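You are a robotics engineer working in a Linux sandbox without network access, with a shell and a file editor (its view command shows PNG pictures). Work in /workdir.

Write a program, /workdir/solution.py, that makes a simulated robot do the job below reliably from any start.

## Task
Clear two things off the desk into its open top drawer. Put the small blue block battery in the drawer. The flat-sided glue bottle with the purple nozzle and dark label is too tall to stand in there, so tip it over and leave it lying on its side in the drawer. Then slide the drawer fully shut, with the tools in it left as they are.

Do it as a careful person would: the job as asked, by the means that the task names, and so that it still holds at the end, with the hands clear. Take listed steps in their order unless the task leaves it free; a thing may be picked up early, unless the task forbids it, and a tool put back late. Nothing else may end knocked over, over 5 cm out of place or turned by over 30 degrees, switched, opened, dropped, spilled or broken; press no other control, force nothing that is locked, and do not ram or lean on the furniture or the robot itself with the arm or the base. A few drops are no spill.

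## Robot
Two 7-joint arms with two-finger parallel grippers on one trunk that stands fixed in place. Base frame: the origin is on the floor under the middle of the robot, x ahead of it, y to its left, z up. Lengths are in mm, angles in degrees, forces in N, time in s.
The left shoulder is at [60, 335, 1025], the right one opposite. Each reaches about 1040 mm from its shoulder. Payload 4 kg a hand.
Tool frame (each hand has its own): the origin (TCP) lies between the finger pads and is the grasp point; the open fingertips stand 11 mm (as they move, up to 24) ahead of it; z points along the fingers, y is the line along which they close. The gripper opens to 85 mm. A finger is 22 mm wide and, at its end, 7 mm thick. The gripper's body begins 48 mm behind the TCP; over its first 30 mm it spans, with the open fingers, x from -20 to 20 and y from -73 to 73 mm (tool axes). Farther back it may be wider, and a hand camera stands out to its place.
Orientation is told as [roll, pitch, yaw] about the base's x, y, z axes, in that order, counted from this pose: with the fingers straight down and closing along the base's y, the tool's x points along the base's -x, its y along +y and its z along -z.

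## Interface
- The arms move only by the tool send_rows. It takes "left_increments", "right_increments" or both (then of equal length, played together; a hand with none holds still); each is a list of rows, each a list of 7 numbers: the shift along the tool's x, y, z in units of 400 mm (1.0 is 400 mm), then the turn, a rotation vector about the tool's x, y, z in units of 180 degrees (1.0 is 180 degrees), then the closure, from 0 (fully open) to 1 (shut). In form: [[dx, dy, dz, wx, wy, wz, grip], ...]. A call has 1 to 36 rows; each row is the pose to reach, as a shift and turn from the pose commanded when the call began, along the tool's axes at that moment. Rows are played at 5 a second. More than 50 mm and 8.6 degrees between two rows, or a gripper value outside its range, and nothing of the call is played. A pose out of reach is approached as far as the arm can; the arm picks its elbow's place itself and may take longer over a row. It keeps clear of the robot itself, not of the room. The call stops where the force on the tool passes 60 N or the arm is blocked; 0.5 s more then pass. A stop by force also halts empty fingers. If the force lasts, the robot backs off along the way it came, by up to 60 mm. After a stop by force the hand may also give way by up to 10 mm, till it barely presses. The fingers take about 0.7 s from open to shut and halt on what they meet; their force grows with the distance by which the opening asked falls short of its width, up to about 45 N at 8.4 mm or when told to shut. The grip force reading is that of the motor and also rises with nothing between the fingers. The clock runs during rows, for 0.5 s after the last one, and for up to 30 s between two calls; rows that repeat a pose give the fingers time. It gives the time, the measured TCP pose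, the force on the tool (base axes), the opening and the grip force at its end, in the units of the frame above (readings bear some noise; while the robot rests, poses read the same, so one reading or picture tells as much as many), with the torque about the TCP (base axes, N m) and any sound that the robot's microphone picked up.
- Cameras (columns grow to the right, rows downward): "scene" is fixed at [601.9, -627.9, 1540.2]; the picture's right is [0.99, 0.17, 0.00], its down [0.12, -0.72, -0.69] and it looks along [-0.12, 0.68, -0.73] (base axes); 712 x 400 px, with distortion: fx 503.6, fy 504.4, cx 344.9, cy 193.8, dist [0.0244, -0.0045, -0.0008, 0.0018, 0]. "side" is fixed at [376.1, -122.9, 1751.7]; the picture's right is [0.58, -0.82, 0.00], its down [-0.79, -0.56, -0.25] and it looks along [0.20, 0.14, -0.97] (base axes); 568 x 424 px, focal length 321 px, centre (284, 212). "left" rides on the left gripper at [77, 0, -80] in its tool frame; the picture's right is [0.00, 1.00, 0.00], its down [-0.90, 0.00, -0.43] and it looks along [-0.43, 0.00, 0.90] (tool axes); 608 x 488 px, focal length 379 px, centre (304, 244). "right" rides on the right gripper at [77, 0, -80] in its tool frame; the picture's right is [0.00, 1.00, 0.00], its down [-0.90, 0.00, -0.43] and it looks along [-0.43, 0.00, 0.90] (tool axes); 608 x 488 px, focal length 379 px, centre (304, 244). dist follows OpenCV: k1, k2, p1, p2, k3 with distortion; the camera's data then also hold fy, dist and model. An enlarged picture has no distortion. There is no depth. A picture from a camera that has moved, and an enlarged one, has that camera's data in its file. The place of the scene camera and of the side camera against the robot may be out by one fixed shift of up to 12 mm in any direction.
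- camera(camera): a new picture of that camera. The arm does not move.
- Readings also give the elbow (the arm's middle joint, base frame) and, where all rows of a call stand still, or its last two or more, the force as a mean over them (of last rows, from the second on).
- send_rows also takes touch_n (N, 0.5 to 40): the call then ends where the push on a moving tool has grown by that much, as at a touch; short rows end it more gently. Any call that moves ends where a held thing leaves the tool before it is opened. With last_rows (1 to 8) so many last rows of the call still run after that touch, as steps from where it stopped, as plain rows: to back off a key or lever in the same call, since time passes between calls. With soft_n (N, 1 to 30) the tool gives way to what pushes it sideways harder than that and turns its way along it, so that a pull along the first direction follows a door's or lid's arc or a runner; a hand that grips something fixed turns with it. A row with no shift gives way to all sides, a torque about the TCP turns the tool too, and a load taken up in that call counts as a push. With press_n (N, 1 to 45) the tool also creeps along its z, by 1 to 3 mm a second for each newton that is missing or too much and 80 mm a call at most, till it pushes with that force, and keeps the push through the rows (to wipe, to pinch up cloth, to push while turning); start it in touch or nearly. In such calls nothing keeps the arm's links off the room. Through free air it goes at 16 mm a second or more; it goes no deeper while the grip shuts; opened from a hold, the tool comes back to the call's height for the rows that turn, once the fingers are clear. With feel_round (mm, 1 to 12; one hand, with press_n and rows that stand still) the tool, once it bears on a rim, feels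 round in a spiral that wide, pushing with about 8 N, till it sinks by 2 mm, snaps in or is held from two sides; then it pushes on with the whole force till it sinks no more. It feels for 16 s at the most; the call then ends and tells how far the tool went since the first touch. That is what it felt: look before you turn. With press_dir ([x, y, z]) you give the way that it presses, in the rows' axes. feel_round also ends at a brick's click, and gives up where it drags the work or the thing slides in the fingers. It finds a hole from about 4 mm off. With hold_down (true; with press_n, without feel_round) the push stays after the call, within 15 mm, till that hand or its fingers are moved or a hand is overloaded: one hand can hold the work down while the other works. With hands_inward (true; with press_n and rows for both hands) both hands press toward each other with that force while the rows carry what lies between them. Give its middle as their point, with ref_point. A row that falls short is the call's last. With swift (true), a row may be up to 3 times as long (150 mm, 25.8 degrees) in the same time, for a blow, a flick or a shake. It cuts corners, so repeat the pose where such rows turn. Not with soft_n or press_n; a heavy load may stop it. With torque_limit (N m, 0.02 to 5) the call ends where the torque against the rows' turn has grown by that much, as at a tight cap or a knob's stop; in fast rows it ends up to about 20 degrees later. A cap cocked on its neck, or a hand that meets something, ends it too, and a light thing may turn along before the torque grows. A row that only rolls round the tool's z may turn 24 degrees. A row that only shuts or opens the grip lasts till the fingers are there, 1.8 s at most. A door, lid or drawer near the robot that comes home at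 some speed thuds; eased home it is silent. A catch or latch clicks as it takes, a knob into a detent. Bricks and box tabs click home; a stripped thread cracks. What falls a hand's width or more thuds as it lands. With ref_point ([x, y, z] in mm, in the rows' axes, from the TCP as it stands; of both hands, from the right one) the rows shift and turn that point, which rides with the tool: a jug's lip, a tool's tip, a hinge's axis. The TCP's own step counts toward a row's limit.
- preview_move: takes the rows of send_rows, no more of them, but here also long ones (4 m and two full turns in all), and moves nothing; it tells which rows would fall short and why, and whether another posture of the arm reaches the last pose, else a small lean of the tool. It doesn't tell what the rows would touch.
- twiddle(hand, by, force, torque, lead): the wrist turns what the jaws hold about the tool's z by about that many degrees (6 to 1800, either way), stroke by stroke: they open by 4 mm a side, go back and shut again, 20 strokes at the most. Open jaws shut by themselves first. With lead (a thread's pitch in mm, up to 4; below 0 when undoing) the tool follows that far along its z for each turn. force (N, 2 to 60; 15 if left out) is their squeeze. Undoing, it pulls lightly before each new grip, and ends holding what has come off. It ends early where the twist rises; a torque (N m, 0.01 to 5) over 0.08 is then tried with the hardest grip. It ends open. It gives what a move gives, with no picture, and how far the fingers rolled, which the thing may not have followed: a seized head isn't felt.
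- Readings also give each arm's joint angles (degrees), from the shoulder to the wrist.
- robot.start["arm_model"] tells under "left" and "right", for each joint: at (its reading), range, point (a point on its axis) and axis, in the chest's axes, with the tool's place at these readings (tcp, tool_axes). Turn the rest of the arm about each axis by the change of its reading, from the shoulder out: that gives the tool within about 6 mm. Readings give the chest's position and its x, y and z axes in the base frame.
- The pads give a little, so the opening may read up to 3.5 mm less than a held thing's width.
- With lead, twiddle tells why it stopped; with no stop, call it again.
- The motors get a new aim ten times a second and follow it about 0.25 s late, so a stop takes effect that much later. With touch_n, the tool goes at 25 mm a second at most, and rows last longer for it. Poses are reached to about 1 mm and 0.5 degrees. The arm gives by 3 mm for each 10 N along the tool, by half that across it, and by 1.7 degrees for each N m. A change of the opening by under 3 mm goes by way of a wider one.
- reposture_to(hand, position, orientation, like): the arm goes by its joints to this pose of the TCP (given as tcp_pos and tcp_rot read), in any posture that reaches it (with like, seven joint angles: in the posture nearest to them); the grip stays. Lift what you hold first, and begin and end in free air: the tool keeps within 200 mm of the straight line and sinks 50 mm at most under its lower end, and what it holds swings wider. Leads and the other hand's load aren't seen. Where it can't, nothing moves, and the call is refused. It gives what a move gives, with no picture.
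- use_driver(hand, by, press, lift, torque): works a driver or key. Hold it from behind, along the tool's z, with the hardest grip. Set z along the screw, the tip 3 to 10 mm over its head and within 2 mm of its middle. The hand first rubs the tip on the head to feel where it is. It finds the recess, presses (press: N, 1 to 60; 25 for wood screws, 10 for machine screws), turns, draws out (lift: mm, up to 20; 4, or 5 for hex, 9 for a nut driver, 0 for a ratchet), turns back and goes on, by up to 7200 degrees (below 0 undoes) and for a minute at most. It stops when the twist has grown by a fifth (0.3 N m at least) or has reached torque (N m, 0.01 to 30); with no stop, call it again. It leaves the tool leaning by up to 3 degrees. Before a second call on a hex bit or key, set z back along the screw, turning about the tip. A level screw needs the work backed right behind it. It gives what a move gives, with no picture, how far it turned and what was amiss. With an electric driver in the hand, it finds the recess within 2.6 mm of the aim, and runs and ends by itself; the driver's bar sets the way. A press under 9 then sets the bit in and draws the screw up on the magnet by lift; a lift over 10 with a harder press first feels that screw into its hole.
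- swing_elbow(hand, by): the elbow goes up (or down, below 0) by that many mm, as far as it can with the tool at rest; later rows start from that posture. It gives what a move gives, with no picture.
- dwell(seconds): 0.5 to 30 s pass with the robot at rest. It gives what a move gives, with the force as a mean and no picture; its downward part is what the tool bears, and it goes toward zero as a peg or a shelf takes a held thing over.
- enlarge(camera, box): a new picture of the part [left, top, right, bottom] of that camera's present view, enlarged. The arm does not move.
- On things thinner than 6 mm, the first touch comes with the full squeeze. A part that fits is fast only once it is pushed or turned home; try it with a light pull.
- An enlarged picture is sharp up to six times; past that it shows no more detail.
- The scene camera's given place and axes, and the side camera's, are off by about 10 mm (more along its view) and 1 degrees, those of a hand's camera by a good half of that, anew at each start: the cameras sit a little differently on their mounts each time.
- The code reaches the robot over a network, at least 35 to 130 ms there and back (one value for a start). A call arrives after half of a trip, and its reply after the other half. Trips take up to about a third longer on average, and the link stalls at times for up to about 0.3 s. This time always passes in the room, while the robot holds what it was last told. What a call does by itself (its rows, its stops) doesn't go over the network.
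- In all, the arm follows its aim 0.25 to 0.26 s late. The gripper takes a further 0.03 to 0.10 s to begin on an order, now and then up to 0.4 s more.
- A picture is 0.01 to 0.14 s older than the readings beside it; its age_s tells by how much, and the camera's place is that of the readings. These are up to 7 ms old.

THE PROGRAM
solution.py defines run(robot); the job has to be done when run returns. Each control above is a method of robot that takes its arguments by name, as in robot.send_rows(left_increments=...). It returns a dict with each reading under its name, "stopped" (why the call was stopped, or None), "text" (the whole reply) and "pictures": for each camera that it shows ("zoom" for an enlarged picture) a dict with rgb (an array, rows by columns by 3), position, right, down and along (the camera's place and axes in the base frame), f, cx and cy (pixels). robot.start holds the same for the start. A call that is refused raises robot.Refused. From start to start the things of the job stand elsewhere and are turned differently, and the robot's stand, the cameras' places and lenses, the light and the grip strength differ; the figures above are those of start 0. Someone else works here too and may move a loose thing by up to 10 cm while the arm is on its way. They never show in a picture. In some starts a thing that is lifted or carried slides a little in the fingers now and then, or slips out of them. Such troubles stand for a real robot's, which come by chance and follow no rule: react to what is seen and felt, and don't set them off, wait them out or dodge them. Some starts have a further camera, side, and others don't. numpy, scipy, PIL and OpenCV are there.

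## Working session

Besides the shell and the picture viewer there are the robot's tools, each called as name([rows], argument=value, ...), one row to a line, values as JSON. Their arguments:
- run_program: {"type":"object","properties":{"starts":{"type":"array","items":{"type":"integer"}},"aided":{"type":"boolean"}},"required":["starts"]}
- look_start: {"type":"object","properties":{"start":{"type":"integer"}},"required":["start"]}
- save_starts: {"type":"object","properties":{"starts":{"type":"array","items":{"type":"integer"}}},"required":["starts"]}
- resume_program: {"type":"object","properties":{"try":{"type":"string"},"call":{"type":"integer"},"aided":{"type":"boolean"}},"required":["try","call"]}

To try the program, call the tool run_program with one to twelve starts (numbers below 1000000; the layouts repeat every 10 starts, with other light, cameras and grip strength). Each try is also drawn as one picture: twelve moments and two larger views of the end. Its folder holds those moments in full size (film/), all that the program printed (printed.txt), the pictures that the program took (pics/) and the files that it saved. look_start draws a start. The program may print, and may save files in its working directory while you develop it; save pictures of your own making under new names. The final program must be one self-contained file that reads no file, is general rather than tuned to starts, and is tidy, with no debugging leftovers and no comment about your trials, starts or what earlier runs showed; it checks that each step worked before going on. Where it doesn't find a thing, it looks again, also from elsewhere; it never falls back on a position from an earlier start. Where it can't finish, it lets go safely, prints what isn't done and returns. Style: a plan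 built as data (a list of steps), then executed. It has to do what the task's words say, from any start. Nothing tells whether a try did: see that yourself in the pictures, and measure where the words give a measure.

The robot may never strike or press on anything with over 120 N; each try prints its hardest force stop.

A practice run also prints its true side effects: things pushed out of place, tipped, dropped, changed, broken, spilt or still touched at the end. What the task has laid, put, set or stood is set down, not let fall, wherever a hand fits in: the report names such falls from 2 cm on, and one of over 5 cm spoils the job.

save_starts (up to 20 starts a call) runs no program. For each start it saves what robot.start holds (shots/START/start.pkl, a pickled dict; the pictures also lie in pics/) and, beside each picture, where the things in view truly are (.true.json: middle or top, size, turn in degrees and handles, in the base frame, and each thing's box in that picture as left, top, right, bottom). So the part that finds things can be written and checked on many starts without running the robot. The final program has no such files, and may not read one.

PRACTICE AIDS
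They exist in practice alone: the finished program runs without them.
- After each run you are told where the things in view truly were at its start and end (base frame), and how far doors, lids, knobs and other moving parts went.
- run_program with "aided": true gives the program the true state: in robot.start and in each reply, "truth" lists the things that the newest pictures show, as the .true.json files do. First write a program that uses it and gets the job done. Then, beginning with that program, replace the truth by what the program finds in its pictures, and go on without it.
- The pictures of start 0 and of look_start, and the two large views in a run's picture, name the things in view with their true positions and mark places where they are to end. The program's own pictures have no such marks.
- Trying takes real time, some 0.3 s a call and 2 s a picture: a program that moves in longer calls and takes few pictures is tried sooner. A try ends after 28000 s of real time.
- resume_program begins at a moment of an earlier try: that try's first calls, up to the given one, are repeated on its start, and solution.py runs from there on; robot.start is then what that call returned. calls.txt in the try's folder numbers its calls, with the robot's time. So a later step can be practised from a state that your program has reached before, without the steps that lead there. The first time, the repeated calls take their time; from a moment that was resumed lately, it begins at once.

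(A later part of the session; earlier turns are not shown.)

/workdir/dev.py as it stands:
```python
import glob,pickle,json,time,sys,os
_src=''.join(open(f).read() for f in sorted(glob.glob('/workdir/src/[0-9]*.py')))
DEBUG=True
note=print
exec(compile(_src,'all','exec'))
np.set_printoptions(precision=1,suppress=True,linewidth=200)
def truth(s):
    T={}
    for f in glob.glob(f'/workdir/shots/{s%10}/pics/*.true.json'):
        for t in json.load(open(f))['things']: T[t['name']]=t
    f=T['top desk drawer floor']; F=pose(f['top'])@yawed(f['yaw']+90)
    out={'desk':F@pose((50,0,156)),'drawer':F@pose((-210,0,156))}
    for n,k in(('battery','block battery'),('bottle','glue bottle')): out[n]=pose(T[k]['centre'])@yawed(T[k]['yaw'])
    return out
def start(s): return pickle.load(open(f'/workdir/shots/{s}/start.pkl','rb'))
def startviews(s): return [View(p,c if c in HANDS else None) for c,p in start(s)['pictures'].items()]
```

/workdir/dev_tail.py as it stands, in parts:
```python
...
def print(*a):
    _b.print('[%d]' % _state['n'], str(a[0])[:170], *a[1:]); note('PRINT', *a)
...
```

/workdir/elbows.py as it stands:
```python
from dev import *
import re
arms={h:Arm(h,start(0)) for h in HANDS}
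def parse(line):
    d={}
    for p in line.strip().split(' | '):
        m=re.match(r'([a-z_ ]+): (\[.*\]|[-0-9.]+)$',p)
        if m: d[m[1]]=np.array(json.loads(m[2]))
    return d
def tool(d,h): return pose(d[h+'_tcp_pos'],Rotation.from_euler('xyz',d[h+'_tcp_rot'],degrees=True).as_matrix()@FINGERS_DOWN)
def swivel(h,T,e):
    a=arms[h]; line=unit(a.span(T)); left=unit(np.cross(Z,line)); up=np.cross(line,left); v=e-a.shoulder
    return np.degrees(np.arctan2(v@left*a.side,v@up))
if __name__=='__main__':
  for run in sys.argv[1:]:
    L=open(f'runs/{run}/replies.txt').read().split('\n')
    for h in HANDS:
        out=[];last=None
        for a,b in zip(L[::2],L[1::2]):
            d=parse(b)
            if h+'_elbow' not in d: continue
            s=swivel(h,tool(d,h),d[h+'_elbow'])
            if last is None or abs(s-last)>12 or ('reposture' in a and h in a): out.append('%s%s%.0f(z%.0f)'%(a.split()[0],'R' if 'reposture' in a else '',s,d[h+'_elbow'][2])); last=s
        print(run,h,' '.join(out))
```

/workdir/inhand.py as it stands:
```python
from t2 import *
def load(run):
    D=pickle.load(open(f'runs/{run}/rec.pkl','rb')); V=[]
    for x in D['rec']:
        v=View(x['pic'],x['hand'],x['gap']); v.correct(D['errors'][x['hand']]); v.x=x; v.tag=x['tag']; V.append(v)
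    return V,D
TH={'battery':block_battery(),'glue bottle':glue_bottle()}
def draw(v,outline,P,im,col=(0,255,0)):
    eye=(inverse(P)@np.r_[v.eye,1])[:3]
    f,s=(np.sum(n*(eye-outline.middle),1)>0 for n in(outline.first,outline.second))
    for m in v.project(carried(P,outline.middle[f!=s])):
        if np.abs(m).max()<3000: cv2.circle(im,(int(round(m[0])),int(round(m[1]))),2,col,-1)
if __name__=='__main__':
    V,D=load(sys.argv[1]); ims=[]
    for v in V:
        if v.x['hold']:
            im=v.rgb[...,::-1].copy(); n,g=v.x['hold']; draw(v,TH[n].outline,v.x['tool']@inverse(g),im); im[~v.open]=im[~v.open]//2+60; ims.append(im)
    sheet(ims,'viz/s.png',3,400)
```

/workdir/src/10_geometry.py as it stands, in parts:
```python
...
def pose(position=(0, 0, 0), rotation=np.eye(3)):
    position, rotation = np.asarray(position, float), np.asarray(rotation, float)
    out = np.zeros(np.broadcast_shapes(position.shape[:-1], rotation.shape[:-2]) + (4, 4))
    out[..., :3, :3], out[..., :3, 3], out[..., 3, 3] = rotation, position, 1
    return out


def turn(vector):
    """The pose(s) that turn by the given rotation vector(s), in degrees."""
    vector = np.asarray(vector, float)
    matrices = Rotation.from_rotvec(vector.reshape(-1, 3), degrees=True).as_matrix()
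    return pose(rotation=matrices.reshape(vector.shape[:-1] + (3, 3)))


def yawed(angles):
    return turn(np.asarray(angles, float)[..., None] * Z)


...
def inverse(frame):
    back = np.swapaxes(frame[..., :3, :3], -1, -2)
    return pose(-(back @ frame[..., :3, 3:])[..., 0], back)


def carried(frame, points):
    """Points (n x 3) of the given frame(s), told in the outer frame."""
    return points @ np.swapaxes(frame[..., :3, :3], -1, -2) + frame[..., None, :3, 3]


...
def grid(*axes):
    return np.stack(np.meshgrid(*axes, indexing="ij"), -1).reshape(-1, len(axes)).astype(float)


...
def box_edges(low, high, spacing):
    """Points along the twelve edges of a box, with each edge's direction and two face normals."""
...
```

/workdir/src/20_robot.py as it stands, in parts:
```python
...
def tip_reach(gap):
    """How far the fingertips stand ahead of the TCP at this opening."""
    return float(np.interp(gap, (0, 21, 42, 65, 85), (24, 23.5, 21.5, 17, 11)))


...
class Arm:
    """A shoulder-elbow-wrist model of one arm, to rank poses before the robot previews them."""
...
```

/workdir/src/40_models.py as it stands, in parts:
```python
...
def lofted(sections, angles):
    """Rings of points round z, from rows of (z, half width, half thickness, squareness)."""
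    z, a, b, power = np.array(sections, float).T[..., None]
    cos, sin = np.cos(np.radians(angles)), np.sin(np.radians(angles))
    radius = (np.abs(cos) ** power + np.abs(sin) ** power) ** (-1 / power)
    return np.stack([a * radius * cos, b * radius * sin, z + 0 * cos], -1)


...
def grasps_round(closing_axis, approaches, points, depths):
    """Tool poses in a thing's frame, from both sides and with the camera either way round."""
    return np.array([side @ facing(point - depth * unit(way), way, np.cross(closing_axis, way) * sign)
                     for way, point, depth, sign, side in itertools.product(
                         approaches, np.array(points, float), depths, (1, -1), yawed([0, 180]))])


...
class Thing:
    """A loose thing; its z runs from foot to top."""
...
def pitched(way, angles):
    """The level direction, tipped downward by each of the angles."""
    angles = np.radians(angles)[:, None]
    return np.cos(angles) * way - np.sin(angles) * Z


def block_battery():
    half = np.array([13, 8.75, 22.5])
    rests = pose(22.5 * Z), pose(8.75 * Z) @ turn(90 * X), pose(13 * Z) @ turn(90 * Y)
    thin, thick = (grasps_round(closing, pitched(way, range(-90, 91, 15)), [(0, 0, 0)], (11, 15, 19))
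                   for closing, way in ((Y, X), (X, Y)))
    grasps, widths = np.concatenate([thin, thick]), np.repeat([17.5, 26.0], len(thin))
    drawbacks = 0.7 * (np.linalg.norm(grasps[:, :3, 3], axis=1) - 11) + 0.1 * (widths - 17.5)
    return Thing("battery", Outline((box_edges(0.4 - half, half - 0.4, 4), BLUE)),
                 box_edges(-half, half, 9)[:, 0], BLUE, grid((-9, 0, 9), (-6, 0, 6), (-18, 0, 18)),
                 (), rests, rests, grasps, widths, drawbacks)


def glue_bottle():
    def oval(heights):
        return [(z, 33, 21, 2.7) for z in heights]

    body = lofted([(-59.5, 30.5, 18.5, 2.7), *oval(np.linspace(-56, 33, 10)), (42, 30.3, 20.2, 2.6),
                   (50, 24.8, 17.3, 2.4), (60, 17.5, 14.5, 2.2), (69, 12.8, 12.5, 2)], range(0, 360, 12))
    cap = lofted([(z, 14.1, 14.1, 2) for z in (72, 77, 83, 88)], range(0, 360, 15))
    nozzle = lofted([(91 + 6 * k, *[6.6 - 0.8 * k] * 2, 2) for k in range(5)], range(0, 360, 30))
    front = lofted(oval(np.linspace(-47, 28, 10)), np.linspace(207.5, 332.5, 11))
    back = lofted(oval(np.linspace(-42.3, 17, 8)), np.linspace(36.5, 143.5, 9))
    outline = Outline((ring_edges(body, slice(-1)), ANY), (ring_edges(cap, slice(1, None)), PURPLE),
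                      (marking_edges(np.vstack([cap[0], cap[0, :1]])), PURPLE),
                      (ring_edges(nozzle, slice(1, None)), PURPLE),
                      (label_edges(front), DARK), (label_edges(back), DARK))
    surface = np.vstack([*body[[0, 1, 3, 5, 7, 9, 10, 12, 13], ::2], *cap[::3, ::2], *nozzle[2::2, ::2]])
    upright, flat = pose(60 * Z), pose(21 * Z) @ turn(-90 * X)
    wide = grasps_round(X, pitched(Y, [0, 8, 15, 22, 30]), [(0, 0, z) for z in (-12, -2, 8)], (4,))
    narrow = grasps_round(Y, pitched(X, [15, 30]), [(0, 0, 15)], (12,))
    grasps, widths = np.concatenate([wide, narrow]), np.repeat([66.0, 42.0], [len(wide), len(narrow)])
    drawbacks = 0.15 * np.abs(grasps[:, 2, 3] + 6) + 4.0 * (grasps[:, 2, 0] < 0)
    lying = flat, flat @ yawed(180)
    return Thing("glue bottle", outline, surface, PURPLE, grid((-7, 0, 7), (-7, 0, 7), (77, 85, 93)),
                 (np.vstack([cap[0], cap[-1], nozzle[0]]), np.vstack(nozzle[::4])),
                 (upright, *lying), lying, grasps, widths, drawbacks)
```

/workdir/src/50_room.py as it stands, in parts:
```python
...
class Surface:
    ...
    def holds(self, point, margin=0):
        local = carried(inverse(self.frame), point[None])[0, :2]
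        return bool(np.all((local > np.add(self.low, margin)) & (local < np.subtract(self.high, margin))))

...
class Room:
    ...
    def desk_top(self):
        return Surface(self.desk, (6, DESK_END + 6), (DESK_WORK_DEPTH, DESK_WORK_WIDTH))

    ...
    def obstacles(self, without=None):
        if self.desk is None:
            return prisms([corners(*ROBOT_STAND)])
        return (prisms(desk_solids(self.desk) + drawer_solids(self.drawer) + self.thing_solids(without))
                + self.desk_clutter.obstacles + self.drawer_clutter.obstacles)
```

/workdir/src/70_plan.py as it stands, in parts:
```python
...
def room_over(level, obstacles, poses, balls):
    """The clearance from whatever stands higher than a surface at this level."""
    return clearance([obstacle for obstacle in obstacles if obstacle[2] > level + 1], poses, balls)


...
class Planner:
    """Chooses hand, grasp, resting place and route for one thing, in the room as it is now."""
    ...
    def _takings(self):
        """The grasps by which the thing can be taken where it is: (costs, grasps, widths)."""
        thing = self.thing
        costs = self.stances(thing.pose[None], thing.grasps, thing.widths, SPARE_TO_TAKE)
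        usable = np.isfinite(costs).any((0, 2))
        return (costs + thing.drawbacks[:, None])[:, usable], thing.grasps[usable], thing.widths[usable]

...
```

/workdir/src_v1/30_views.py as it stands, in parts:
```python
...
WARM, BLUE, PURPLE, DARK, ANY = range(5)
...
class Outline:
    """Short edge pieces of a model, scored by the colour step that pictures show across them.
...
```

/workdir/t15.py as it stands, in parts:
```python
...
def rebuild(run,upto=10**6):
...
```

View /workdir/viz/m.png

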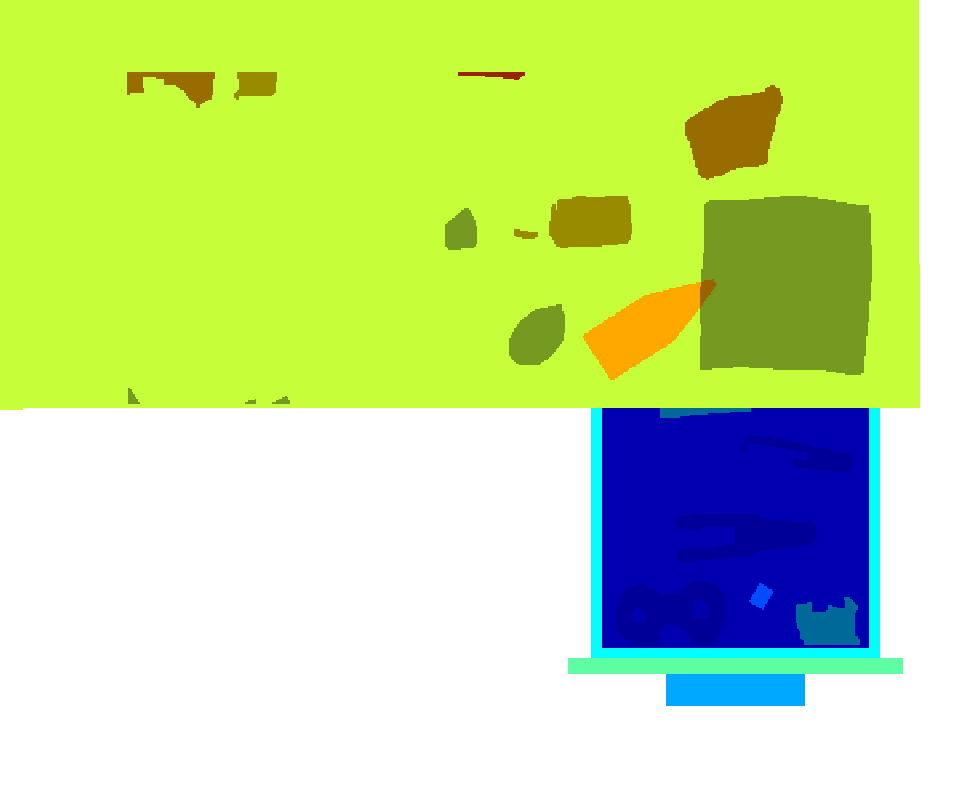

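```bash
cd /workdir && python - <<'EOF'
p='src/40_models.py'; s=open(p).read()
old=s[s.index("    wide = grasps_round(X"):s.index("    lying = flat")]
new='''    wide = np.concatenate([
        grasps_round(X, pitched(Y, [-30, -15, 0, 8, 15, 22, 30]), [(0, 0, z) for z in (-12, -2, 8)], (4,)),
        grasps_round(X, pitched(Y, [-45, -60]), [(0, 0, -25)], (6,)),
        grasps_round(X, pitched(Y, [45]), [(0, 0, 12)], (14,))])
    narrow = grasps_round(Y, pitched(X, [15, 30]), [(0, 0, 15)], (12,))
    grasps, widths = np.concatenate([wide, narrow]), np.repeat([66.0, 42.0], [len(wide), len(narrow)])
    drawbacks = 0.15 * np.abs(grasps[:, 2, 3] + 6) + 4.0 * (grasps[:, 2, 0] < 0)
'''
s=s.replace(old,new); open(p,'w').write(s)
EOF
cat > t16.py <<'EOF'
from t15 import *
G=glue_bottle()
# hand against the bottle itself
dense=np.vstack([lofted([(z,33,21,2.7) for z in np.linspace(-59.5,33,30)]+[(42, 30.3, 20.2, 2.6),(50, 24.8, 17.3, 2.4), (60, 17.5, 14.5, 2.2), (69, 12.8, 12.5, 2)]+[(z,14.1,14.1,2) for z in (72,77,83,88)]+[(91+6*k,*[6.6-.8*k]*2,2) for k in range(5)],range(0,360,10)).reshape(-1,3)])
body = [((-20, -40, -100), (20, 40, -48)), ((-55, -18, -119), (-30, 18, -82)),((66, -13, -114), (99, 13, -82)), ((35, -47, -165), (80, 47, -140))]
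seen=set()
for g,w in zip(G.grasps,G.widths):
    p=carried(inverse(g),dense); d=[np.linalg.norm(np.maximum(np.maximum(np.subtract(lo,p),p-np.array(hi)),0),axis=1).min() for lo,hi in body]
    k=(w,round(np.degrees(np.arcsin(-g[2,2]))),round(g[2,3]),g[2,0]>0)
    if k not in seen and min(d)<12: print(k,np.round(d))
    seen.add(k)
rng=np.random.default_rng(0)
stats={}
for s in list(range(11,19))+[20]:
    R,arms,B,G,V=rebuild(f'009_start{s}',62); later=[v for v in V if v.x['desk'] is not None]; p0=later[0].x['poses']
    for th,P0 in zip((B,G),p0):
      for kind in ('moved','fallen'):
        for n in range(30):
            B.pose,G.pose=p0
            if kind=='moved':
                a=rng.uniform(0,6.3); r=rng.uniform(40,100); th.pose=pose((r*np.cos(a),r*np.sin(a),0))@P0@yawed(rng.uniform(-30,30))
            else:
                gate=(R.desk@(50,100,0,1))[:3]; u=rng.uniform(0,1); spot=P0[:3,3]*(1-u)+gate*u+np.r_[rng.normal(0,45,2),0]; spot[2]=R.desk[2,3]
                th.pose=pose(spot)@yawed(rng.uniform(0,360))@th.rests[rng.integers(1,3)]
            if not R.desk_top.holds(th.pose[:3,3],15): continue
            if room_over(R.desk[2,3],R.obstacles(th),th.pose[None],th.surface)[0]<2: continue
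            res=[]; Q=th.pose
            for tw in (0,15,-15,25,-25):
                th.pose=pose(Q[:3,3])@yawed(tw)@pose(-Q[:3,3])@Q
                res.append(len(Planner(R,arms,th)._takings()[1])>0)
                if res[-1]: break
            stats.setdefault((th.name,kind),[]).append((res[0],any(res[:3]),any(res)))
for k,v in stats.items(): print(k,len(v),np.mean(v,0)*100)
EOF
python t16.py
```

```text
('battery', 'moved') 209 [73.7 82.3 83.7]
('battery', 'fallen') 210 [51.  55.7 57.1]
('glue bottle', 'moved') 230 [100. 100. 100.]
('glue bottle', 'fallen') 198 [ 91.9  98.5 100. ]
```

```bash
cd /workdir && python - <<'EOF'
p='src/40_models.py'; s=open(p).read()
old=s[s.index("def block_battery"):s.index("def glue_bottle")]
new='''def low_grasps(closing_axis, up, height):
    """Grasps at many slants on a block that lies this high, with the fingertips just off the ground."""
    grasps = []
    for slant in np.radians(np.arange(-60, 61, 15)):
        tip = (4 + 11 * abs(np.sin(slant)) - height / 2) * up + 10 * np.sin(slant) * Z
        grasps.append(grasps_round(closing_axis, [np.sin(slant) * Z - np.cos(slant) * up], [tip], [tip_reach(21)]))
    return np.concatenate(grasps)


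def block_battery():
    half = np.array([13, 8.75, 22.5])
    rests = pose(22.5 * Z), pose(8.75 * Z) @ turn(90 * X), pose(13 * Z) @ turn(90 * Y)
    thin, thick = (np.concatenate([grasps_round(closing, pitched(way, range(0, 91, 15)), [(0, 0, 0)], (11, 15)),
                                   low_grasps(closing, way, 2 * half @ way)])
                   for closing, way in ((Y, X), (X, Y)))
    grasps, widths = np.concatenate([thin, thick]), np.repeat([17.5, 26.0], len(thin))
    drawbacks = 0.7 * (np.linalg.norm(grasps[:, :3, 3], axis=1) - 11) + 0.1 * (widths - 17.5)
    return Thing("battery", Outline((box_edges(0.4 - half, half - 0.4, 4), BLUE)),
                 box_edges(-half, half, 9)[:, 0], BLUE, grid((-9, 0, 9), (-6, 0, 6), (-18, 0, 18)),
                 (), rests, rests, grasps, widths, drawbacks)


'''
s=s.replace(old,new); open(p,'w').write(s)
p='t16.py'; s=open(p).read()
s=s.replace("            res=[]; Q=th.pose","            if th is B: G.pose=None\n            res=[]; Q=th.pose")
s=s.replace("            stats.setdefault","            if not any(res): print(s,th.name,kind,Q[:3,3],Q[:3,2],'room %.0f'%room_over(R.desk[2,3],R.obstacles(th),Q[None],th.surface)[0],'dist %.0f'%min(np.hypot(*(Q[:2,3]-a.shoulder[:2])) for a in arms.values()))\n            stats.setdefault")
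open(p,'w').write(s)
EOF
python t16.py
```

```text
11 battery moved [842.  169.3 762.9] [0.8 0.6 0. ] room 60 dist 801
11 battery moved [966.5 221.6 762.9] [0.8 0.6 0. ] room 60 dist 915
11 battery moved [960.4 178.3 762.9] [0.8 0.6 0. ] room 60 dist 915
11 battery moved [904.9 179.9 762.9] [0.8 0.6 0. ] room 60 dist 860
11 battery moved [857.8 274.4 762.9] [0.8 0.6 0. ] room 60 dist 801
11 battery moved [935.1 268.9 762.9] [0.8 0.6 0. ] room 60 dist 879
11 battery moved [958.9 203.9 762.9] [0.8 0.6 0. ] room 60 dist 910
11 battery moved [855.  153.4 762.9] [0.8 0.6 0. ] room 60 dist 817
11 battery moved [866.3 141.8 762.9] [0.8 0.6 0. ] room 60 dist 830
11 battery moved [831.3 269.9 762.9] [0.8 0.6 0. ] room 60 dist 775
11 battery moved [920.1 178.8 762.9] [0.8 0.6 0. ] room 60 dist 875
11 battery moved [955.9 257.7 762.9] [0.8 0.6 0. ] room 60 dist 900
11 battery moved [884.  304.7 762.9] [0.8 0.6 0. ] room 60 dist 826
11 battery moved [894.4 161.  762.9] [0.8 0.6 0. ] room 60 dist 854
11 battery moved [835.2 241.3 762.9] [0.8 0.6 0. ] room 60 dist 782
11 battery moved [908.  304.1 762.9] [0.8 0.6 0. ] room 60 dist 850
11 battery moved [939.4 260.3 762.9] [0.8 0.6 0. ] room 60 dist 884
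11 battery moved [809.1 246.8 762.9] [0.8 0.6 0. ] room 60 dist 755
11 battery moved [942.7 192.  762.9] [0.8 0.6 0. ] room 60 dist 895
11 battery moved [805.6 254.8 762.9] [0.8 0.6 0. ] room 60 dist 751
11 battery moved [921.2 193.6 762.9] [0.8 0.6 0. ] room 60 dist 874
12 battery moved [937.  127.8 773. ] [0. 0. 1.] room 6 dist 902
12 battery fallen [878.8 105.3 763.5] [0.2 1.  0. ] room 6 dist 851
13 battery moved [948.  142.4 773.1] [0. 0. 1.] room 20 dist 909
13 battery fallen [867.6  55.4 759.3] [-0.6  0.8  0. ] room 2 dist 855
13 battery fallen [872.4  32.  763.6] [ 0.5 -0.9  0. ] room 6 dist 868
13 battery fallen [1011.2  182.   763.6] [-0. -1.  0.] room 60 dist 964
13 battery fallen [948.7 138.8 759.3] [ 0.8 -0.6  0. ] room 14 dist 911
('battery', 'moved') 209 [87.1 88.5 89. ]
('battery', 'fallen') 210 [92.9 96.7 97.6]
('glue bottle', 'moved') 230 [100. 100. 100.]
('glue bottle', 'fallen') 198 [ 91.9  98.5 100. ]
```

```bash
cd /workdir && cat > show.py <<'EOF'
from elbows import *
run,a,b=sys.argv[1],int(sys.argv[2]),int(sys.argv[3])
L=open(f'runs/{run}/replies.txt').read().split('\n')
for x,y in zip(L[::2],L[1::2]):
    n=int(x.split()[0][1:-1])
    if a<=n<=b:
        h='left' if 'left' in x else 'right'; d=parse(y); rest=[p for p in y.strip().split(' | ') if not re.match(r'(left_|right_|t:|chest)',p)]
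        print(x[:110]); 
        print('     ',*([d['t'],d[h+'_tcp_pos'],d[h+'_tcp_rot'],'F',d[h+'_wrist_force'],'q',np.round(d[h+'_joint angles']).astype(int),'el',np.round(d[h+'_elbow']).astype(int)] if h+'_tcp_pos' in d else []),' '.join(rest)[:260])
EOF
python show.py 009_start20 172 196; python -c "
from dev import *
print(Arm('right',start(0)).limits.T)"
```

```text
[172] send_rows move<follow<travel<park<make_way_for {'left_increments': 13} 
      431.4 [ 585.2 -172.6 1039.4] [   0.    44.9 -180. ] F [0.9 0.2 0. ] q [  44   47  -34   61 -110  -70   94] el [ 283  126 1316] left joints allow a turn about the tool's z of: [80.0, -280.0]
[173] preview_move can_follow<travel<park<make_way_for<slide {'left_increments': 3} 
      left hand would fall short: row 2, 3 (row 2: joint 6, 7 at its end (1 is at the shoulder); short by 43.0 mm and 8.0 degrees; another posture of the arm reaches the last pose)
[174] send_rows move<travel<park<make_way_for<slide {'left_increments': 5} 
      433.0 [ 563.1 -131.6 1109.7] [   0.    44.9 -180. ] F [-0.1  0.2 -0.7] q [  40   38  -37   64 -114  -74   98] el [ 257  172 1360] left joints allow a turn about the tool's z of: [80.0, -300.0]
[175] reposture_to reposture<<genexpr><travel<park<make_way_for {'hand': 'left', 'position': [380.0, 480.0, 11
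      442.9 [ 379.9  480.3 1109.6] [-0.2  0.2 50. ] F [0.2 0.3 0.3] q [-83  33 -97  87  32  96 118] el [  77  551 1380] 
[176] preview_move can_follow<<genexpr><travel<park<make_way_for {'left_increments': 1} 
      every row is in reach
[177] send_rows move<follow<travel<park<make_way_for {'left_increments': 4} 
      444.3 [ 379.3  479.7 1100.4] [ 0.3  0.  50. ] F [-0.5 -0.4 -0.3] q [-82  33 -97  89  33  95 117] el [  75  555 1381] left joints allow a turn about the tool's z of: [80.0, -320.0]
[178] preview_move can_follow<travel<slide<<genexpr><shut {'right_increments': 5} 
      every row is in reach
[179] send_rows move<follow<travel<slide<<genexpr> {'right_increments': 14} 
      448.5 [ 572.2 -169.9 1041. ] [  0.4 -59.9  -0.3] F [0.1 0.2 1.1] q [ -92  -36  -95  126 -131   18  -81] el [  52  -78 1361] right joints allow a turn about the tool's z of: [140.0, -320.0]
[180] send_rows set_gap<slide<<genexpr><shut<succeeds {'right_increments': 3} 
      450.3 [ 572.1 -169.8 1040.8] [  0.4 -59.9  -0.3] F [-0.6  0.7  0.2] q [ -91  -36  -95  126 -131   18  -81] el [  52  -78 1361] right joints allow a turn about the tool's z of: [140.0, -320.0]
[181] send_rows move<follow<slide<<genexpr><shut {'right_increments': 16} 
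      454.1 [ 571.6 -168.9  651.4] [  0.4 -59.9  -0.3] F [ 0.3  0.2 -0.7] q [ -94 -118 -112  121 -175   48 -117] el [ 70  42 824] right joints allow a turn about the tool's z of: [60.0, 0.0]
[182] send_rows move<follow<slide<<genexpr><shut {'right_increments': 7, 'touch_n': 8} 
      455.6 [ 587.1 -169.   642. ] [  0.4 -59.9  -0.3] F [0.5 0.3 0.8] q [ -96 -118 -111  118 -175   47 -117] el [ 83  37 822] right hand out of reach, approached as far as the arm can: row 3 (row 3: the arm would meet the robot's body; short by 23.0 mm and 0.0 degrees) right joints allow a turn about the tool's z of: [60.0, 0.0]
[183] send_rows move<follow<travel<slide<<genexpr> {'right_increments': 18} 
      460.2 [ 542.  -168.2 1039.6] [ -0.1 -60.2   0.2] F [ 0.5  0.5 -0.2] q [ -88  -61  -70  130 -108   47 -114] el [  38   40 1224] right joints allow a turn about the tool's z of: [60.0, -310.0]
[184] preview_move can_follow<travel<slide<<genexpr><shut {'right_increments': 4} 
      right hand would fall short: row 3, 4 (row 3: the arm would meet the robot's body; short by 60.0 mm and 0.0 degrees; another posture of the arm reaches the last pose)
[185] send_rows move<travel<slide<<genexpr><shut {'right_increments': 5} 
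      461.8 [ 541.4 -169.8 1110.2] [ -0.1 -60.2   0.1] F [-0.1 -0.9  0.2] q [ -84  -54  -62  123  -91   46 -125] el [  18   12 1266] right joints allow a turn about the tool's z of: [50.0, -300.0]
[186] reposture_to reposture<<genexpr><travel<slide<<genexpr> {'hand': 'right', 'position': [571.1821016556073
      468.8 [ 571.  -169.4 1110.1] [  0.6 -60.   -0.4] F [ 0.4 -0.3 -0.4] q [ -31   35  -95  119  -78  -71 -104] el [ 255 -461 1374] 
[187] preview_move can_follow<<genexpr><travel<slide<<genexpr> {'right_increments': 4} 
      every row is in reach
[188] send_rows move<follow<travel<slide<<genexpr> {'right_increments': 5} 
      470.4 [ 571.1 -169.  1039.5] [ -0.8 -60.    0.8] F [ 0.1 -0.1 -0.6] q [ -22   41  -84  126  -68  -75 -116] el [ 306 -445 1346] right joints allow a turn about the tool's z of: [70.0, -300.0]
[189] send_rows set_gap<slide<<genexpr><shut<succeeds {'right_increments': 3} 
      471.6 [ 571.2 -169.1 1039.9] [ -0.8 -60.    0.8] F [-0.1  0.4 -1.3] q [ -22   41  -84  126  -68  -75 -116] el [ 305 -444 1347] right joints allow a turn about the tool's z of: [70.0, -300.0]
[190] send_rows move<follow<slide<<genexpr><shut {'right_increments': 16} 
      475.4 [ 572.6 -171.   651.6] [  0.  -59.8  -0.4] F [-0.5 -0.4 -0.3] q [  -1   94  -38  122  -16 -100 -147] el [ 481 -342 1002] right joints allow a turn about the tool's z of: [80.0, -350.0]
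[191] send_rows move<follow<slide<<genexpr><shut {'right_increments': 7, 'touch_n': 8} 
      479.3 [ 639.5 -168.8  611.2] [  0.1 -59.9   0. ] F [-0.8  0.5  0.2] q [  -3   95  -36  108  -13  -86 -144] el [ 476 -359  997] right joints allow a turn about the tool's z of: [80.0, -310.0]
[192] send_rows move<<genexpr><slide<<genexpr><shut {'right_increments': 7, 'touch_n': 20} 
      481.3 [ 653.2 -170.2  611.5] [  0.7 -60.3  -0.5] F [-0.7  0.6  0.2] q [  -3   94  -36  106  -12  -84 -144] el [ 478 -362  998] right joints allow a turn about the tool's z of: [80.0, -310.0]
[193] send_rows move<<genexpr><slide<<genexpr><shut {'right_increments': 6, 'touch_n': 20} 
      483.5 [ 689.1 -169.4  610.4] [  0.  -59.9   0. ] F [-3.5 -0.9  0.2] q [  -4   93  -37  100  -13  -77 -142] el [ 478 -365 1008] right joints allow a turn about the tool's z of: [80.0, -320.0]
[194] send_rows move<<genexpr><slide<<genexpr><shut {'right_increments': 20, 'touch_n': 10} 
      487.3 [ 703.8 -169.4  612.2] [ -0.6 -59.8   0.8] F [-1.4  0.1 -0.2] q [  -4   93  -37   98  -14  -74 -140] el [ 480 -364 1007] right joints allow a turn about the tool's z of: [80.0, -320.0] heard: thud stopped in row 16 (right hand): the force on the tool changed by as much as was asked; the commanded pose now lies on the row's line, as far along as the tool got
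[195] send_rows move<follow<slide<<genexpr><shut {'right_increments': 5} 
      488.8 [ 689.7 -169.8  611.8] [ -0.7 -59.8   0.8] F [-0.2 -0.6  0.5] q [  -4   93  -37  101  -14  -76 -141] el [ 479 -365 1009] right joints allow a turn about the tool's z of: [80.0, -320.0]
[196] send_rows move<follow<slide<<genexpr><shut {'right_increments': 6} 
      490.6 [ 621.9 -169.   653.5] [ -0.6 -59.8   0.8] F [-0.4  0.4  0.8] q [  -3   91  -39  115  -16  -90 -143] el [ 481 -362 1024] right joints allow a turn about the tool's z of: [80.0, -350.0]
[[-175. -126. -175.    2. -175. -117. -175.]
 [ 175.  126.  175.  145.  175.  117.  175.]]
```

```bash
cd /workdir && cat > swv.py <<'EOF'
from elbows import *
for run in sys.argv[1:]:
    L=open(f'runs/{run}/replies.txt').read().split('\n'); out=[]; worst={}
    for x,y in zip(L[::2],L[1::2]):
        if 'send_rows' not in x and 'reposture' not in x: continue
        h='left' if 'left' in x else 'right'; d=parse(y)
        if h+'_elbow' not in d: continue
        s=swivel(h,tool(d,h),d[h+'_elbow']); e=d[h+'_elbow']
        if s<-22 or e[2]<950: out.append('%s%s:%s %.0f z%.0f'%(x.split()[0],h[0],x.split()[2].replace('move<follow<','').replace('<<genexpr>','')[:11],s,e[2]))
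    print(run,' '.join(out[:14]),len(out))
EOF
python swv.py $(ls runs | grep 009)
```

```text
009_start11 [70]l:travel<look -49 z1269 [103]l:travel<take -56 z1267 [104]l:set_gap<tak -56 z1267 [106]l:take<stow<s -52 z1217 [108]l:take<stow<s -53 z1175 [110]l:take<stow<s -58 z1123 [111]l:set_gap<tak -58 z1123 [112]l:carry<deliv -55 z1144 8
009_start12 [17]r:travel<park -37 z1411 [65]l:travel<take -60 z1249 [66]l:set_gap<tak -60 z1249 [68]l:take<stow<s -49 z1203 [70]l:take<stow<s -50 z1173 [72]l:take<stow<s -50 z1145 [73]l:set_gap<tak -50 z1142 [74]l:carry<deliv -52 z1149 8
009_start13 [2]l:travel<park -37 z1412 1
009_start14 [17]r:travel<park -38 z1411 1
009_start15 [82]l:take<stow<s 100 z903 [84]l:take<stow<s 99 z908 [86]l:take<stow<s 99 z904 [87]l:set_gap<tak 99 z904 [88]l:carry<deliv 98 z923 [154]l:travel<slid -25 z1344 [156]l:move<travel -23 z1385 7
009_start16 [122]l:take<stow<s 106 z817 [124]l:take<stow<s 108 z816 [126]l:take<stow<s 109 z818 [127]l:set_gap<tak 109 z818 [128]l:carry<deliv 107 z832 [130]l:carry<deliv -31 z1157 [132]l:carry<deliv -28 z1076 [134]l:move<lower< -30 z1049 [135]l:set_gap<is_ -32 z1048 [136]l:set_gap<del -30 z1047 [137]l:deliver<sto -28 z1124 [138]l:travel<look -26 z1315 [140]l:travel<look -31 z1321 [141]l:set_gap<loo -31 z1321 21
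009_start17 [2]l:travel<park -36 z1412 [12]r:travel<look -27 z1329 [170]l:move<slide< -57 z1116 [171]l:slide<shut -57 z1117 [172]l:slide<shut -40 z1229 [177]l:slide<shut -59 z997 [178]l:slide<shut -71 z922 [179]l:move<slide< -73 z915 [180]l:move<slide< -76 z904 [181]l:move<slide< -78 z899 [182]l:slide<shut -76 z905 [183]l:slide<shut -68 z960 [184]l:travel<park -29 z1385 13
009_start18 [143]r:travel<slid -42 z1358 [144]r:set_gap<sli -42 z1354 [145]r:slide<shut -87 z878 [146]r:slide<shut -91 z847 [147]r:move<slide< -90 z853 [148]r:move<slide< -90 z854 [149]r:move<slide< -90 z860 [150]r:slide<shut -91 z851 [151]r:slide<shut -88 z882 [152]r:travel<park -46 z1332 [154]r:travel<park -58 z1365 11
009_start19 [64]r:travel<look -38 z1402 [67]r:travel<look -50 z1335 2
009_start20 [18]r:travel<park -38 z1409 [123]l:travel<look -48 z1295 [179]r:travel<slid -44 z1361 [180]r:set_gap<sli -44 z1361 [181]r:slide<shut -96 z824 [182]r:slide<shut -96 z822 [183]r:travel<slid -80 z1224 [185]r:move<travel -78 z1266 8
```

```bash
cd /workdir && sed -i 's/rest=\[p for p in y.strip().split(. | .) if not re.match(r.(left_|right_|t:|chest).,p)\]/rest=[p for p in y.strip().split(" | ") if not re.match(r"(left_|right_|t:|chest|left joints|right joints)",p)]/' show.py && python show.py 009_start16 118 131 | grep -v "^ *$" ; echo; python show.py 009_start15 77 89| grep -v "^ *$"; echo; python show.py 009_start17 165 179| grep -v "^ *$"; echo;  python show.py 009_start18 140 146| grep -v "^ *$"
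```

```text
[118] preview_move can_follow<travel<take<stow<succeeds {'left_increments': 11} 
      every row is in reach
[119] send_rows move<follow<travel<take<stow {'left_increments': 24} 
      287.6 [ 653.3  231.1 1040.4] [-121.3   89.8   10.5] F [-0.6  0.4  0.2] q [-62  90 -90 113   8  -3  82] el [ 247  706 1035] 
[120] send_rows set_gap<take<stow<succeeds<run {'left_increments': 3} 
      288.9 [ 653.3  230.9 1040.3] [-108.    89.9   23.8] F [ 0.   0.2 -0.8] q [-62  89 -90 113   8  -3  82] el [ 250  703 1040] 
[121] camera picture<_snap2<take<stow<succeeds {'camera': 'left'} 
      taken
[122] send_rows move<follow<take<stow<succeeds {'left_increments': 13} 
      292.6 [654.3 231.  820.7] [-128.    89.9    3.8] F [ 0.  -0.1  0. ] q [-64 120 -82 103  26   7  95] el [208 667 817] 
[123] camera picture<_snap2<take<stow<succeeds {'camera': 'left'} 
      taken
[124] send_rows move<follow<take<stow<succeeds {'left_increments': 6} 
      294.9 [694.3 189.5 820.5] [-80.8  89.5  50.7] F [ 0.8 -0.1  0.6] q [-55 120 -85  97  26   5  95] el [262 634 816] the left upper arm leant on something, up to 29 N
[125] camera picture<_snap2<take<stow<succeeds {'camera': 'left'} 
      taken
[126] send_rows move<follow<take<stow<succeeds {'left_increments': 8, 'touch_n': 5} 
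      298.7 [726.9 148.3 821. ] [  4.3  89.9 135.4] F [ 0.1  0.3 -0.2] q [-47 120 -88  92  26   3  94] el [302 604 818] the left upper arm leant on something, up to 42 N hardest press of base, trunk or arm so far: 37 N
[127] send_rows set_gap<take<stow<succeeds<run {'left_increments': 3} 
      300.3 [726.6 147.9 820.7] [  5.4  89.9 136.4] F [0.  0.3 0. ] q [-47 120 -88  92  26   3  94] el [302 604 818] the left upper arm leant on something, up to 27 N hardest press of base, trunk or arm so far: 37 N
[128] send_rows move<follow<carry<deliver<stow {'left_increments': 5} 
      301.9 [725.9 146.7 836.3] [  79.9   89.4 -148.7] F [-0.4  0.4 -2. ] q [-47 118 -88  94  25   1  93] el [308 611 832] the left upper arm leant on something, up to 25 N hardest press of base, trunk or arm so far: 37 N
[129] camera picture<_snap2<has_slid<carry<deliver {'camera': 'left'} 
      taken
[130] send_rows move<follow<carry<deliver<stow {'left_increments': 19} 
      308.8 [673.3 -15.8 797. ] [  0.1   0.2 170.8] F [-0.1  0.2 -2.5] q [ 37  71  33  33 -31  81 -11] el [ 380   94 1157] hardest press of base, trunk or arm so far: 37 N
[131] camera picture<_snap2<has_slid<carry<deliver {'camera': 'left'} 
      taken

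[77] camera picture<_snap2<look<find<find_all {'camera': 'left'} 
      taken
[78] preview_move can_follow<travel<take<stow<succeeds {'left_increments': 11} 
      every row is in reach
[79] send_rows move<follow<travel<take<stow {'left_increments': 25} 
      186.5 [ 696.   298.1 1039. ] [  0.8  75.1 177. ] F [ 0.6 -0.5 -0.3] q [ -42   90 -108  124  -27  -84  107] el [ 366  619 1030] 
[80] send_rows set_gap<take<stow<succeeds<run {'left_increments': 3} 
      187.9 [ 695.8  298.  1039.6] [  0.6  74.8 176.7] F [-1.1  0.  -0.4] q [ -42   90 -108  124  -28  -84  107] el [ 368  621 1033] 
[81] camera picture<_snap2<take<stow<succeeds {'camera': 'left'} 
      taken
[82] send_rows move<follow<take<stow<succeeds {'left_increments': 11} 
      191.2 [696.6 298.8 856.8] [  0.5  75.2 176.8] F [-0.2  0.5 -0.5] q [-45 108 -84 124   2 -77  98] el [336 625 903] 
[83] camera picture<_snap2<take<stow<succeeds {'camera': 'left'} 
      taken
[84] send_rows move<follow<take<stow<succeeds {'left_increments': 6} 
      193.4 [753.  295.8 842.8] [ -0.3  74.8 176.4] F [-0.3 -0.1 -0.4] q [-42 107 -85 113   1 -69  98] el [352 612 908] 
[85] camera picture<_snap2<take<stow<succeeds {'camera': 'left'} 
      taken
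[86] send_rows move<follow<take<stow<succeeds {'left_increments': 8, 'touch_n': 5} 
      197.2 [801.6 292.4 828.2] [ -0.3  74.8 175.9] F [-0.8  0.8 -1.1] q [-39 107 -86 103   1 -62  98] el [365 594 904] 
[87] send_rows set_gap<take<stow<succeeds<run {'left_increments': 3} 
      198.8 [801.5 292.2 828.2] [ -0.2  74.8 176. ] F [-0.3 -1.3 -0.8] q [-39 107 -86 103   1 -61  98] el [365 594 904] 
[88] send_rows move<follow<carry<deliver<stow {'left_increments': 5} 
      200.4 [801.1 292.3 848.6] [  0.1  75.  176.4] F [ 0.3  0.1 -2.6] q [-39 105 -86 104  -1 -62  98] el [371 596 923] 
[89] camera picture<_snap2<has_slid<carry<deliver {'camera': 'left'} 
      taken

[165] send_rows move<follow<travel<slide<<genexpr> {'left_increments': 17} 
      373.3 [ 307.4   68.  1039.9] [ -0.5 -44.9  45.8] F [-0.8  0.5 -0.3] q [  85   22   10   99 -146  -86 -130] el [  81  176 1415] 
[166] send_rows set_gap<slide<<genexpr><shut<succeeds {'left_increments': 3} 
      375.3 [ 307.3   68.1 1040. ] [ -0.4 -44.9  45.7] F [-1.   0.3 -0.1] q [  85   22   10   99 -146  -86 -130] el [  81  176 1415] 
[167] send_rows move<follow<slide<<genexpr><shut {'left_increments': 12} 
      378.3 [306.5  67.9 771.2] [  0.4 -45.2  44.8] F [-1.1  0.1  0.4] q [  84   52   10  110 -142  -52 -154] el [  97    3 1282] 
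[168] send_rows move<follow<slide<<genexpr><shut {'left_increments': 7, 'touch_n': 8} 
      382.3 [346.1 106.  714.3] [ -0.3 -44.8  45.4] F [ 0.1  0.1 -0.2] q [  81   59   15  114 -135  -39 -160] el [ 119  -28 1239] 
[169] send_rows move<<genexpr><slide<<genexpr><shut {'left_increments': 7, 'touch_n': 20} 
      384.3 [357.5 116.  714.4] [  0.1 -44.9  45. ] F [-2.1 -2.1 -0.3] q [  80   59   16  115 -133  -37 -160] el [ 126  -26 1239] 
[170] send_rows move<<genexpr><slide<<genexpr><shut {'left_increments': 24, 'touch_n': 20} 
      398.0 [581.7 342.8 716.1] [  0.1 -44.8  44.9] F [-1.5 -3.1  0. ] q [  60   77   59  117 -119   14 -147] el [ 275  -21 1116] 
[171] send_rows move<follow<slide<<genexpr><shut {'left_increments': 5} 
      399.6 [573.5 334.1 716.4] [  0.1 -45.   45.1] F [ 0.4  0.3 -0.4] q [  61   76   58  117 -119   12 -148] el [ 264  -27 1117] 
[172] send_rows move<follow<slide<<genexpr><shut {'left_increments': 6} 
      401.4 [531.7 292.3 771.9] [  0. -45.  45.] F [-0.1 -0.2  0.5] q [  65   60   50  122 -114   -3 -148] el [ 224    1 1229] 
[173] send_rows move<follow<travel<slide<<genexpr> {'left_increments': 12} 
      404.8 [ 531.1  293.6 1040.6] [  0.  -44.9  45. ] F [-0.1  0.1  0.5] q [  54   15   29  109 -133  -52 -100] el [ 132  244 1430] 
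[174] preview_move can_follow<travel<slide<<genexpr><shut {'left_increments': 4} 
      every row is in reach
[175] send_rows move<follow<travel<slide<<genexpr> {'left_increments': 6} 
      406.6 [ 522.2  282.7 1039.5] [  0.2 -60.   44.8] F [ 0.1  0.3 -0.6] q [  67   22   34  117 -116  -54 -125] el [ 126  186 1413] 
[176] send_rows set_gap<slide<<genexpr><shut<succeeds {'left_increments': 3} 
      407.8 [ 522.2  282.7 1039.6] [  0.2 -60.   44.8] F [0.8 0.1 0.2] q [  67   22   34  117 -116  -54 -125] el [ 126  186 1413] 
[177] send_rows move<follow<slide<<genexpr><shut {'left_increments': 16} 
      411.8 [520.8 282.9 654.6] [  0.2 -60.   44.8] F [-0.3  0.5  0.8] q [  79   93   48  113 -127   -6 -166] el [149 -80 997] 
[178] send_rows move<follow<slide<<genexpr><shut {'left_increments': 8, 'touch_n': 8} 
      415.9 [573.3 331.6 614.9] [ -0.4 -60.   45.5] F [ 0.3  0.6 -0.4] q [  72  104   55  107 -128    2 -168] el [191 -55 922] 
[179] send_rows move<<genexpr><slide<<genexpr><shut {'left_increments': 7, 'touch_n': 20} 
      417.9 [579.8 341.5 614.1] [ -0.4 -60.   45.5] F [-0.2 -0.7  0.3] q [  71  104   56  107 -139    3 -157] el [202 -50 915] 

[140] preview_move can_follow<<genexpr><travel<park<make_way_for {'left_increments': 1} 
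      every row is in reach
[141] send_rows move<follow<travel<park<make_way_for {'left_increments': 4} 
      339.1 [ 380.   480.  1100.5] [ 0.  0. 50.] F [1.2 0.7 0.3] q [-83  33 -97  89  33  95 117] el [  77  557 1378] 
[142] preview_move can_follow<travel<slide<<genexpr><shut {'right_increments': 5} 
      every row is in reach
[143] send_rows move<follow<travel<slide<<genexpr> {'right_increments': 14} 
      343.4 [ 567.9  -70.6 1039.8] [ -0.3 -60.    0. ] F [ 0.3  0.4 -0.2] q [ -86  -37 -106  116 -134    0  -88] el [  32  -68 1358] 
[144] send_rows set_gap<slide<<genexpr><shut<succeeds {'right_increments': 3} 
      345.2 [ 567.7  -70.5 1039.6] [ -0.3 -60.    0. ] F [ 0.6  1.1 -0.1] q [ -86  -37 -106  116 -134    0  -88] el [  29  -71 1354] 
[145] send_rows move<follow<slide<<genexpr><shut {'right_increments': 16} 
      349.4 [568.1 -69.9 651.9] [ -0.3 -60.    0. ] F [0.8 0.  0.4] q [ -87 -110 -112  111 -165   29 -122] el [ 25  59 878] 
[146] send_rows move<follow<slide<<genexpr><shut {'right_increments': 7, 'touch_n': 8} 
      353.4 [636.6 -70.2 612.4] [  0.6 -60.   -0.8] F [ 0.  -0.2  0.8] q [ -97 -114 -110   99 -166   26 -122] el [ 88  52 847] 
```

```bash
cd /workdir && python - <<'EOF'
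import glob,re,collections
C=collections.defaultdict(list)
for f in sorted(glob.glob('runs/00[89]*/replies.txt')):
    L=open(f).read().split('\n')
    for x,y in zip(L[::2],L[1::2]):
        for p in y.strip().split(' | '):
            if re.match(r'(left_|right_|t:|chest|left joints|right joints|taken|every row)',p): continue
            k=re.sub(r'[-0-9.]+','#',p); k=re.sub(r'(#, )+#','#',k); k=re.sub('left|right','X',k)
            if 'would fall short' in k: k='would fall short'
            C[k[:170]].append(f.split('/')[1][2:].replace('_start',':')+x.split()[0]+x.split()[2].replace('move<','').replace('follow<','').replace('<genexpr>','')[:7])
for k,v in C.items(): print(len(v),k,'\n      ',' '.join(v[:22]))
EOF
```

```text
67 would fall short 
       8:4[10]can_tra 8:4[51]can_tra 8:4[90]can_tra 8:4[131]can_tra 8:5[57]can_tra 8:5[88]can_tra 8:5[117]can_tra 8:5[153]can_tra 8:6[9]can_tra 8:6[34]can_tra 8:6[62]can_tra 8:6[119]can_tra 8:7[131]can_tra 8:7[139]can_tra 8:7[142]can_<tr 8:7[143]can_tra 8:7[146]can_<tr 8:7[148]can_<tr 8:7[150]can_<tr 8:7[151]can_tra 8:8[58]can_tra 8:8[89]can_tra
62 stopped in row # (X hand): the force on the tool changed by as much as was asked; the commanded pose now lies on the row's line, as far along as the tool got 
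       8:4[78]lower<d 8:4[109]lower<d 8:4[143]<slide< 8:5[73]lower<d 8:5[105]lower<d 8:5[142]lower<d 8:5[144]lower<d 8:5[178]<slide< 8:6[79]lower<d 8:6[107]lower<d 8:6[131]<slide< 8:7[91]lower<d 8:7[119]lower<d 8:7[171]<slide< 8:8[74]lower<d 8:8[108]lower<d 8:8[150]<slide< 8:9[68]lower<d 8:9[104]lower<d 8:9[146]<slide< 9:11[88]lower<d 9:11[115]lower<d
13 heard: thud 
       8:4[143]<slide< 8:5[178]<slide< 8:6[131]<slide< 8:8[150]<slide< 8:9[146]<slide< 9:11[181]<slide< 9:14[151]<slide< 9:15[165]<slide< 9:16[80]carry<d 9:16[155]<slide< 9:17[181]<slide< 9:18[149]<slide< 9:20[194]<slide<
3 stopped in row # (X hand): the held thing X the tool; the commanded pose is now the measured one 
       8:7[66]carry<d 9:13[135]carry<c 9:16[80]carry<d
1 X hand out of reach, approached as far as the arm can: row # (row #: joint # at its end (# is at the shoulder); short by # mm and # degrees) 
       8:7[137]slide<<
4 the X upper arm leant on something, up to # N 
       9:16[124]take<st 9:16[126]take<st 9:16[127]set_gap 9:16[128]carry<d
25 hardest press of base, trunk or arm so far: # N 
       9:16[126]take<st 9:16[127]set_gap 9:16[128]carry<d 9:16[130]carry<d 9:16[132]carry<d 9:16[134]lower<d 9:16[135]set_gap 9:16[136]set_gap 9:16[137]deliver 9:16[138]travel< 9:16[140]travel< 9:16[141]set_gap 9:16[144]travel< 9:16[147]travel< 9:16[149]travel< 9:16[150]set_gap 9:16[151]slide<< 9:16[152]slide<< 9:16[153]<slide< 9:16[154]<slide< 9:16[155]<slide< 9:16[156]slide<<
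1 X hand out of reach, approached as far as the arm can: row # (row #: the arm would meet the robot's body; short by # mm and # degrees) 
       9:20[182]slide<<
```

```bash
cd /workdir && grep -h "reposture\|REFUSED" runs/00[89]*/log.txt | awk '{print $2,$3,$4}' | sort | uniq -c; grep -h REFUSED runs/00[89]*/log.txt | cut -c1-300 | head; python - <<'EOF'
from elbows import *
import glob
# how near does a reposture come to the posture asked for?
D=[]
for f in sorted(glob.glob('runs/00[89]*/replies.txt')):
    L=open(f).read().split('\n')
    for x,y in zip(L[::2],L[1::2]):
        if 'reposture_to' in x:
            a=eval(x[x.index('{'):]); d=parse(y); D.append(np.abs(np.array(a['like'])-d[a['hand']+'_joint angles']).max())
print(np.round(np.sort(D)))
EOF
```

```text
      5 REFUSED reposture_to the
      5 reposture left False
     41 reposture left True
     33 reposture right True
[142] REFUSED reposture_to the robot refused reposture_to: it found no way there; nothing moved
[142] REFUSED reposture_to the robot refused reposture_to: it found no way there; nothing moved
[86] REFUSED reposture_to the robot refused reposture_to: it found no way there; nothing moved
[86] REFUSED reposture_to the robot refused reposture_to: it found no way there; nothing moved
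[86] REFUSED reposture_to the robot refused reposture_to: it found no way there; nothing moved
[ 1.  1.  1.  1.  1.  1.  1.  1.  1.  1.  1.  1.  1.  1.  1.  1.  1.  1.  1.  1.  2.  2.  2.  2.  2.  2.  2.  2.  2.  2.  2.  2.  2.  2.  2.  3.  3.  3.  3.  3.  3.  3.  3.  3.  3.  3.  3.  3.  3.
  4.  4.  4.  4.  4.  4.  4.  4.  4.  4.  4.  4.  5.  5.  5.  5.  6.  6.  7.  7. 23. 23. 23. 23. 55.]
```

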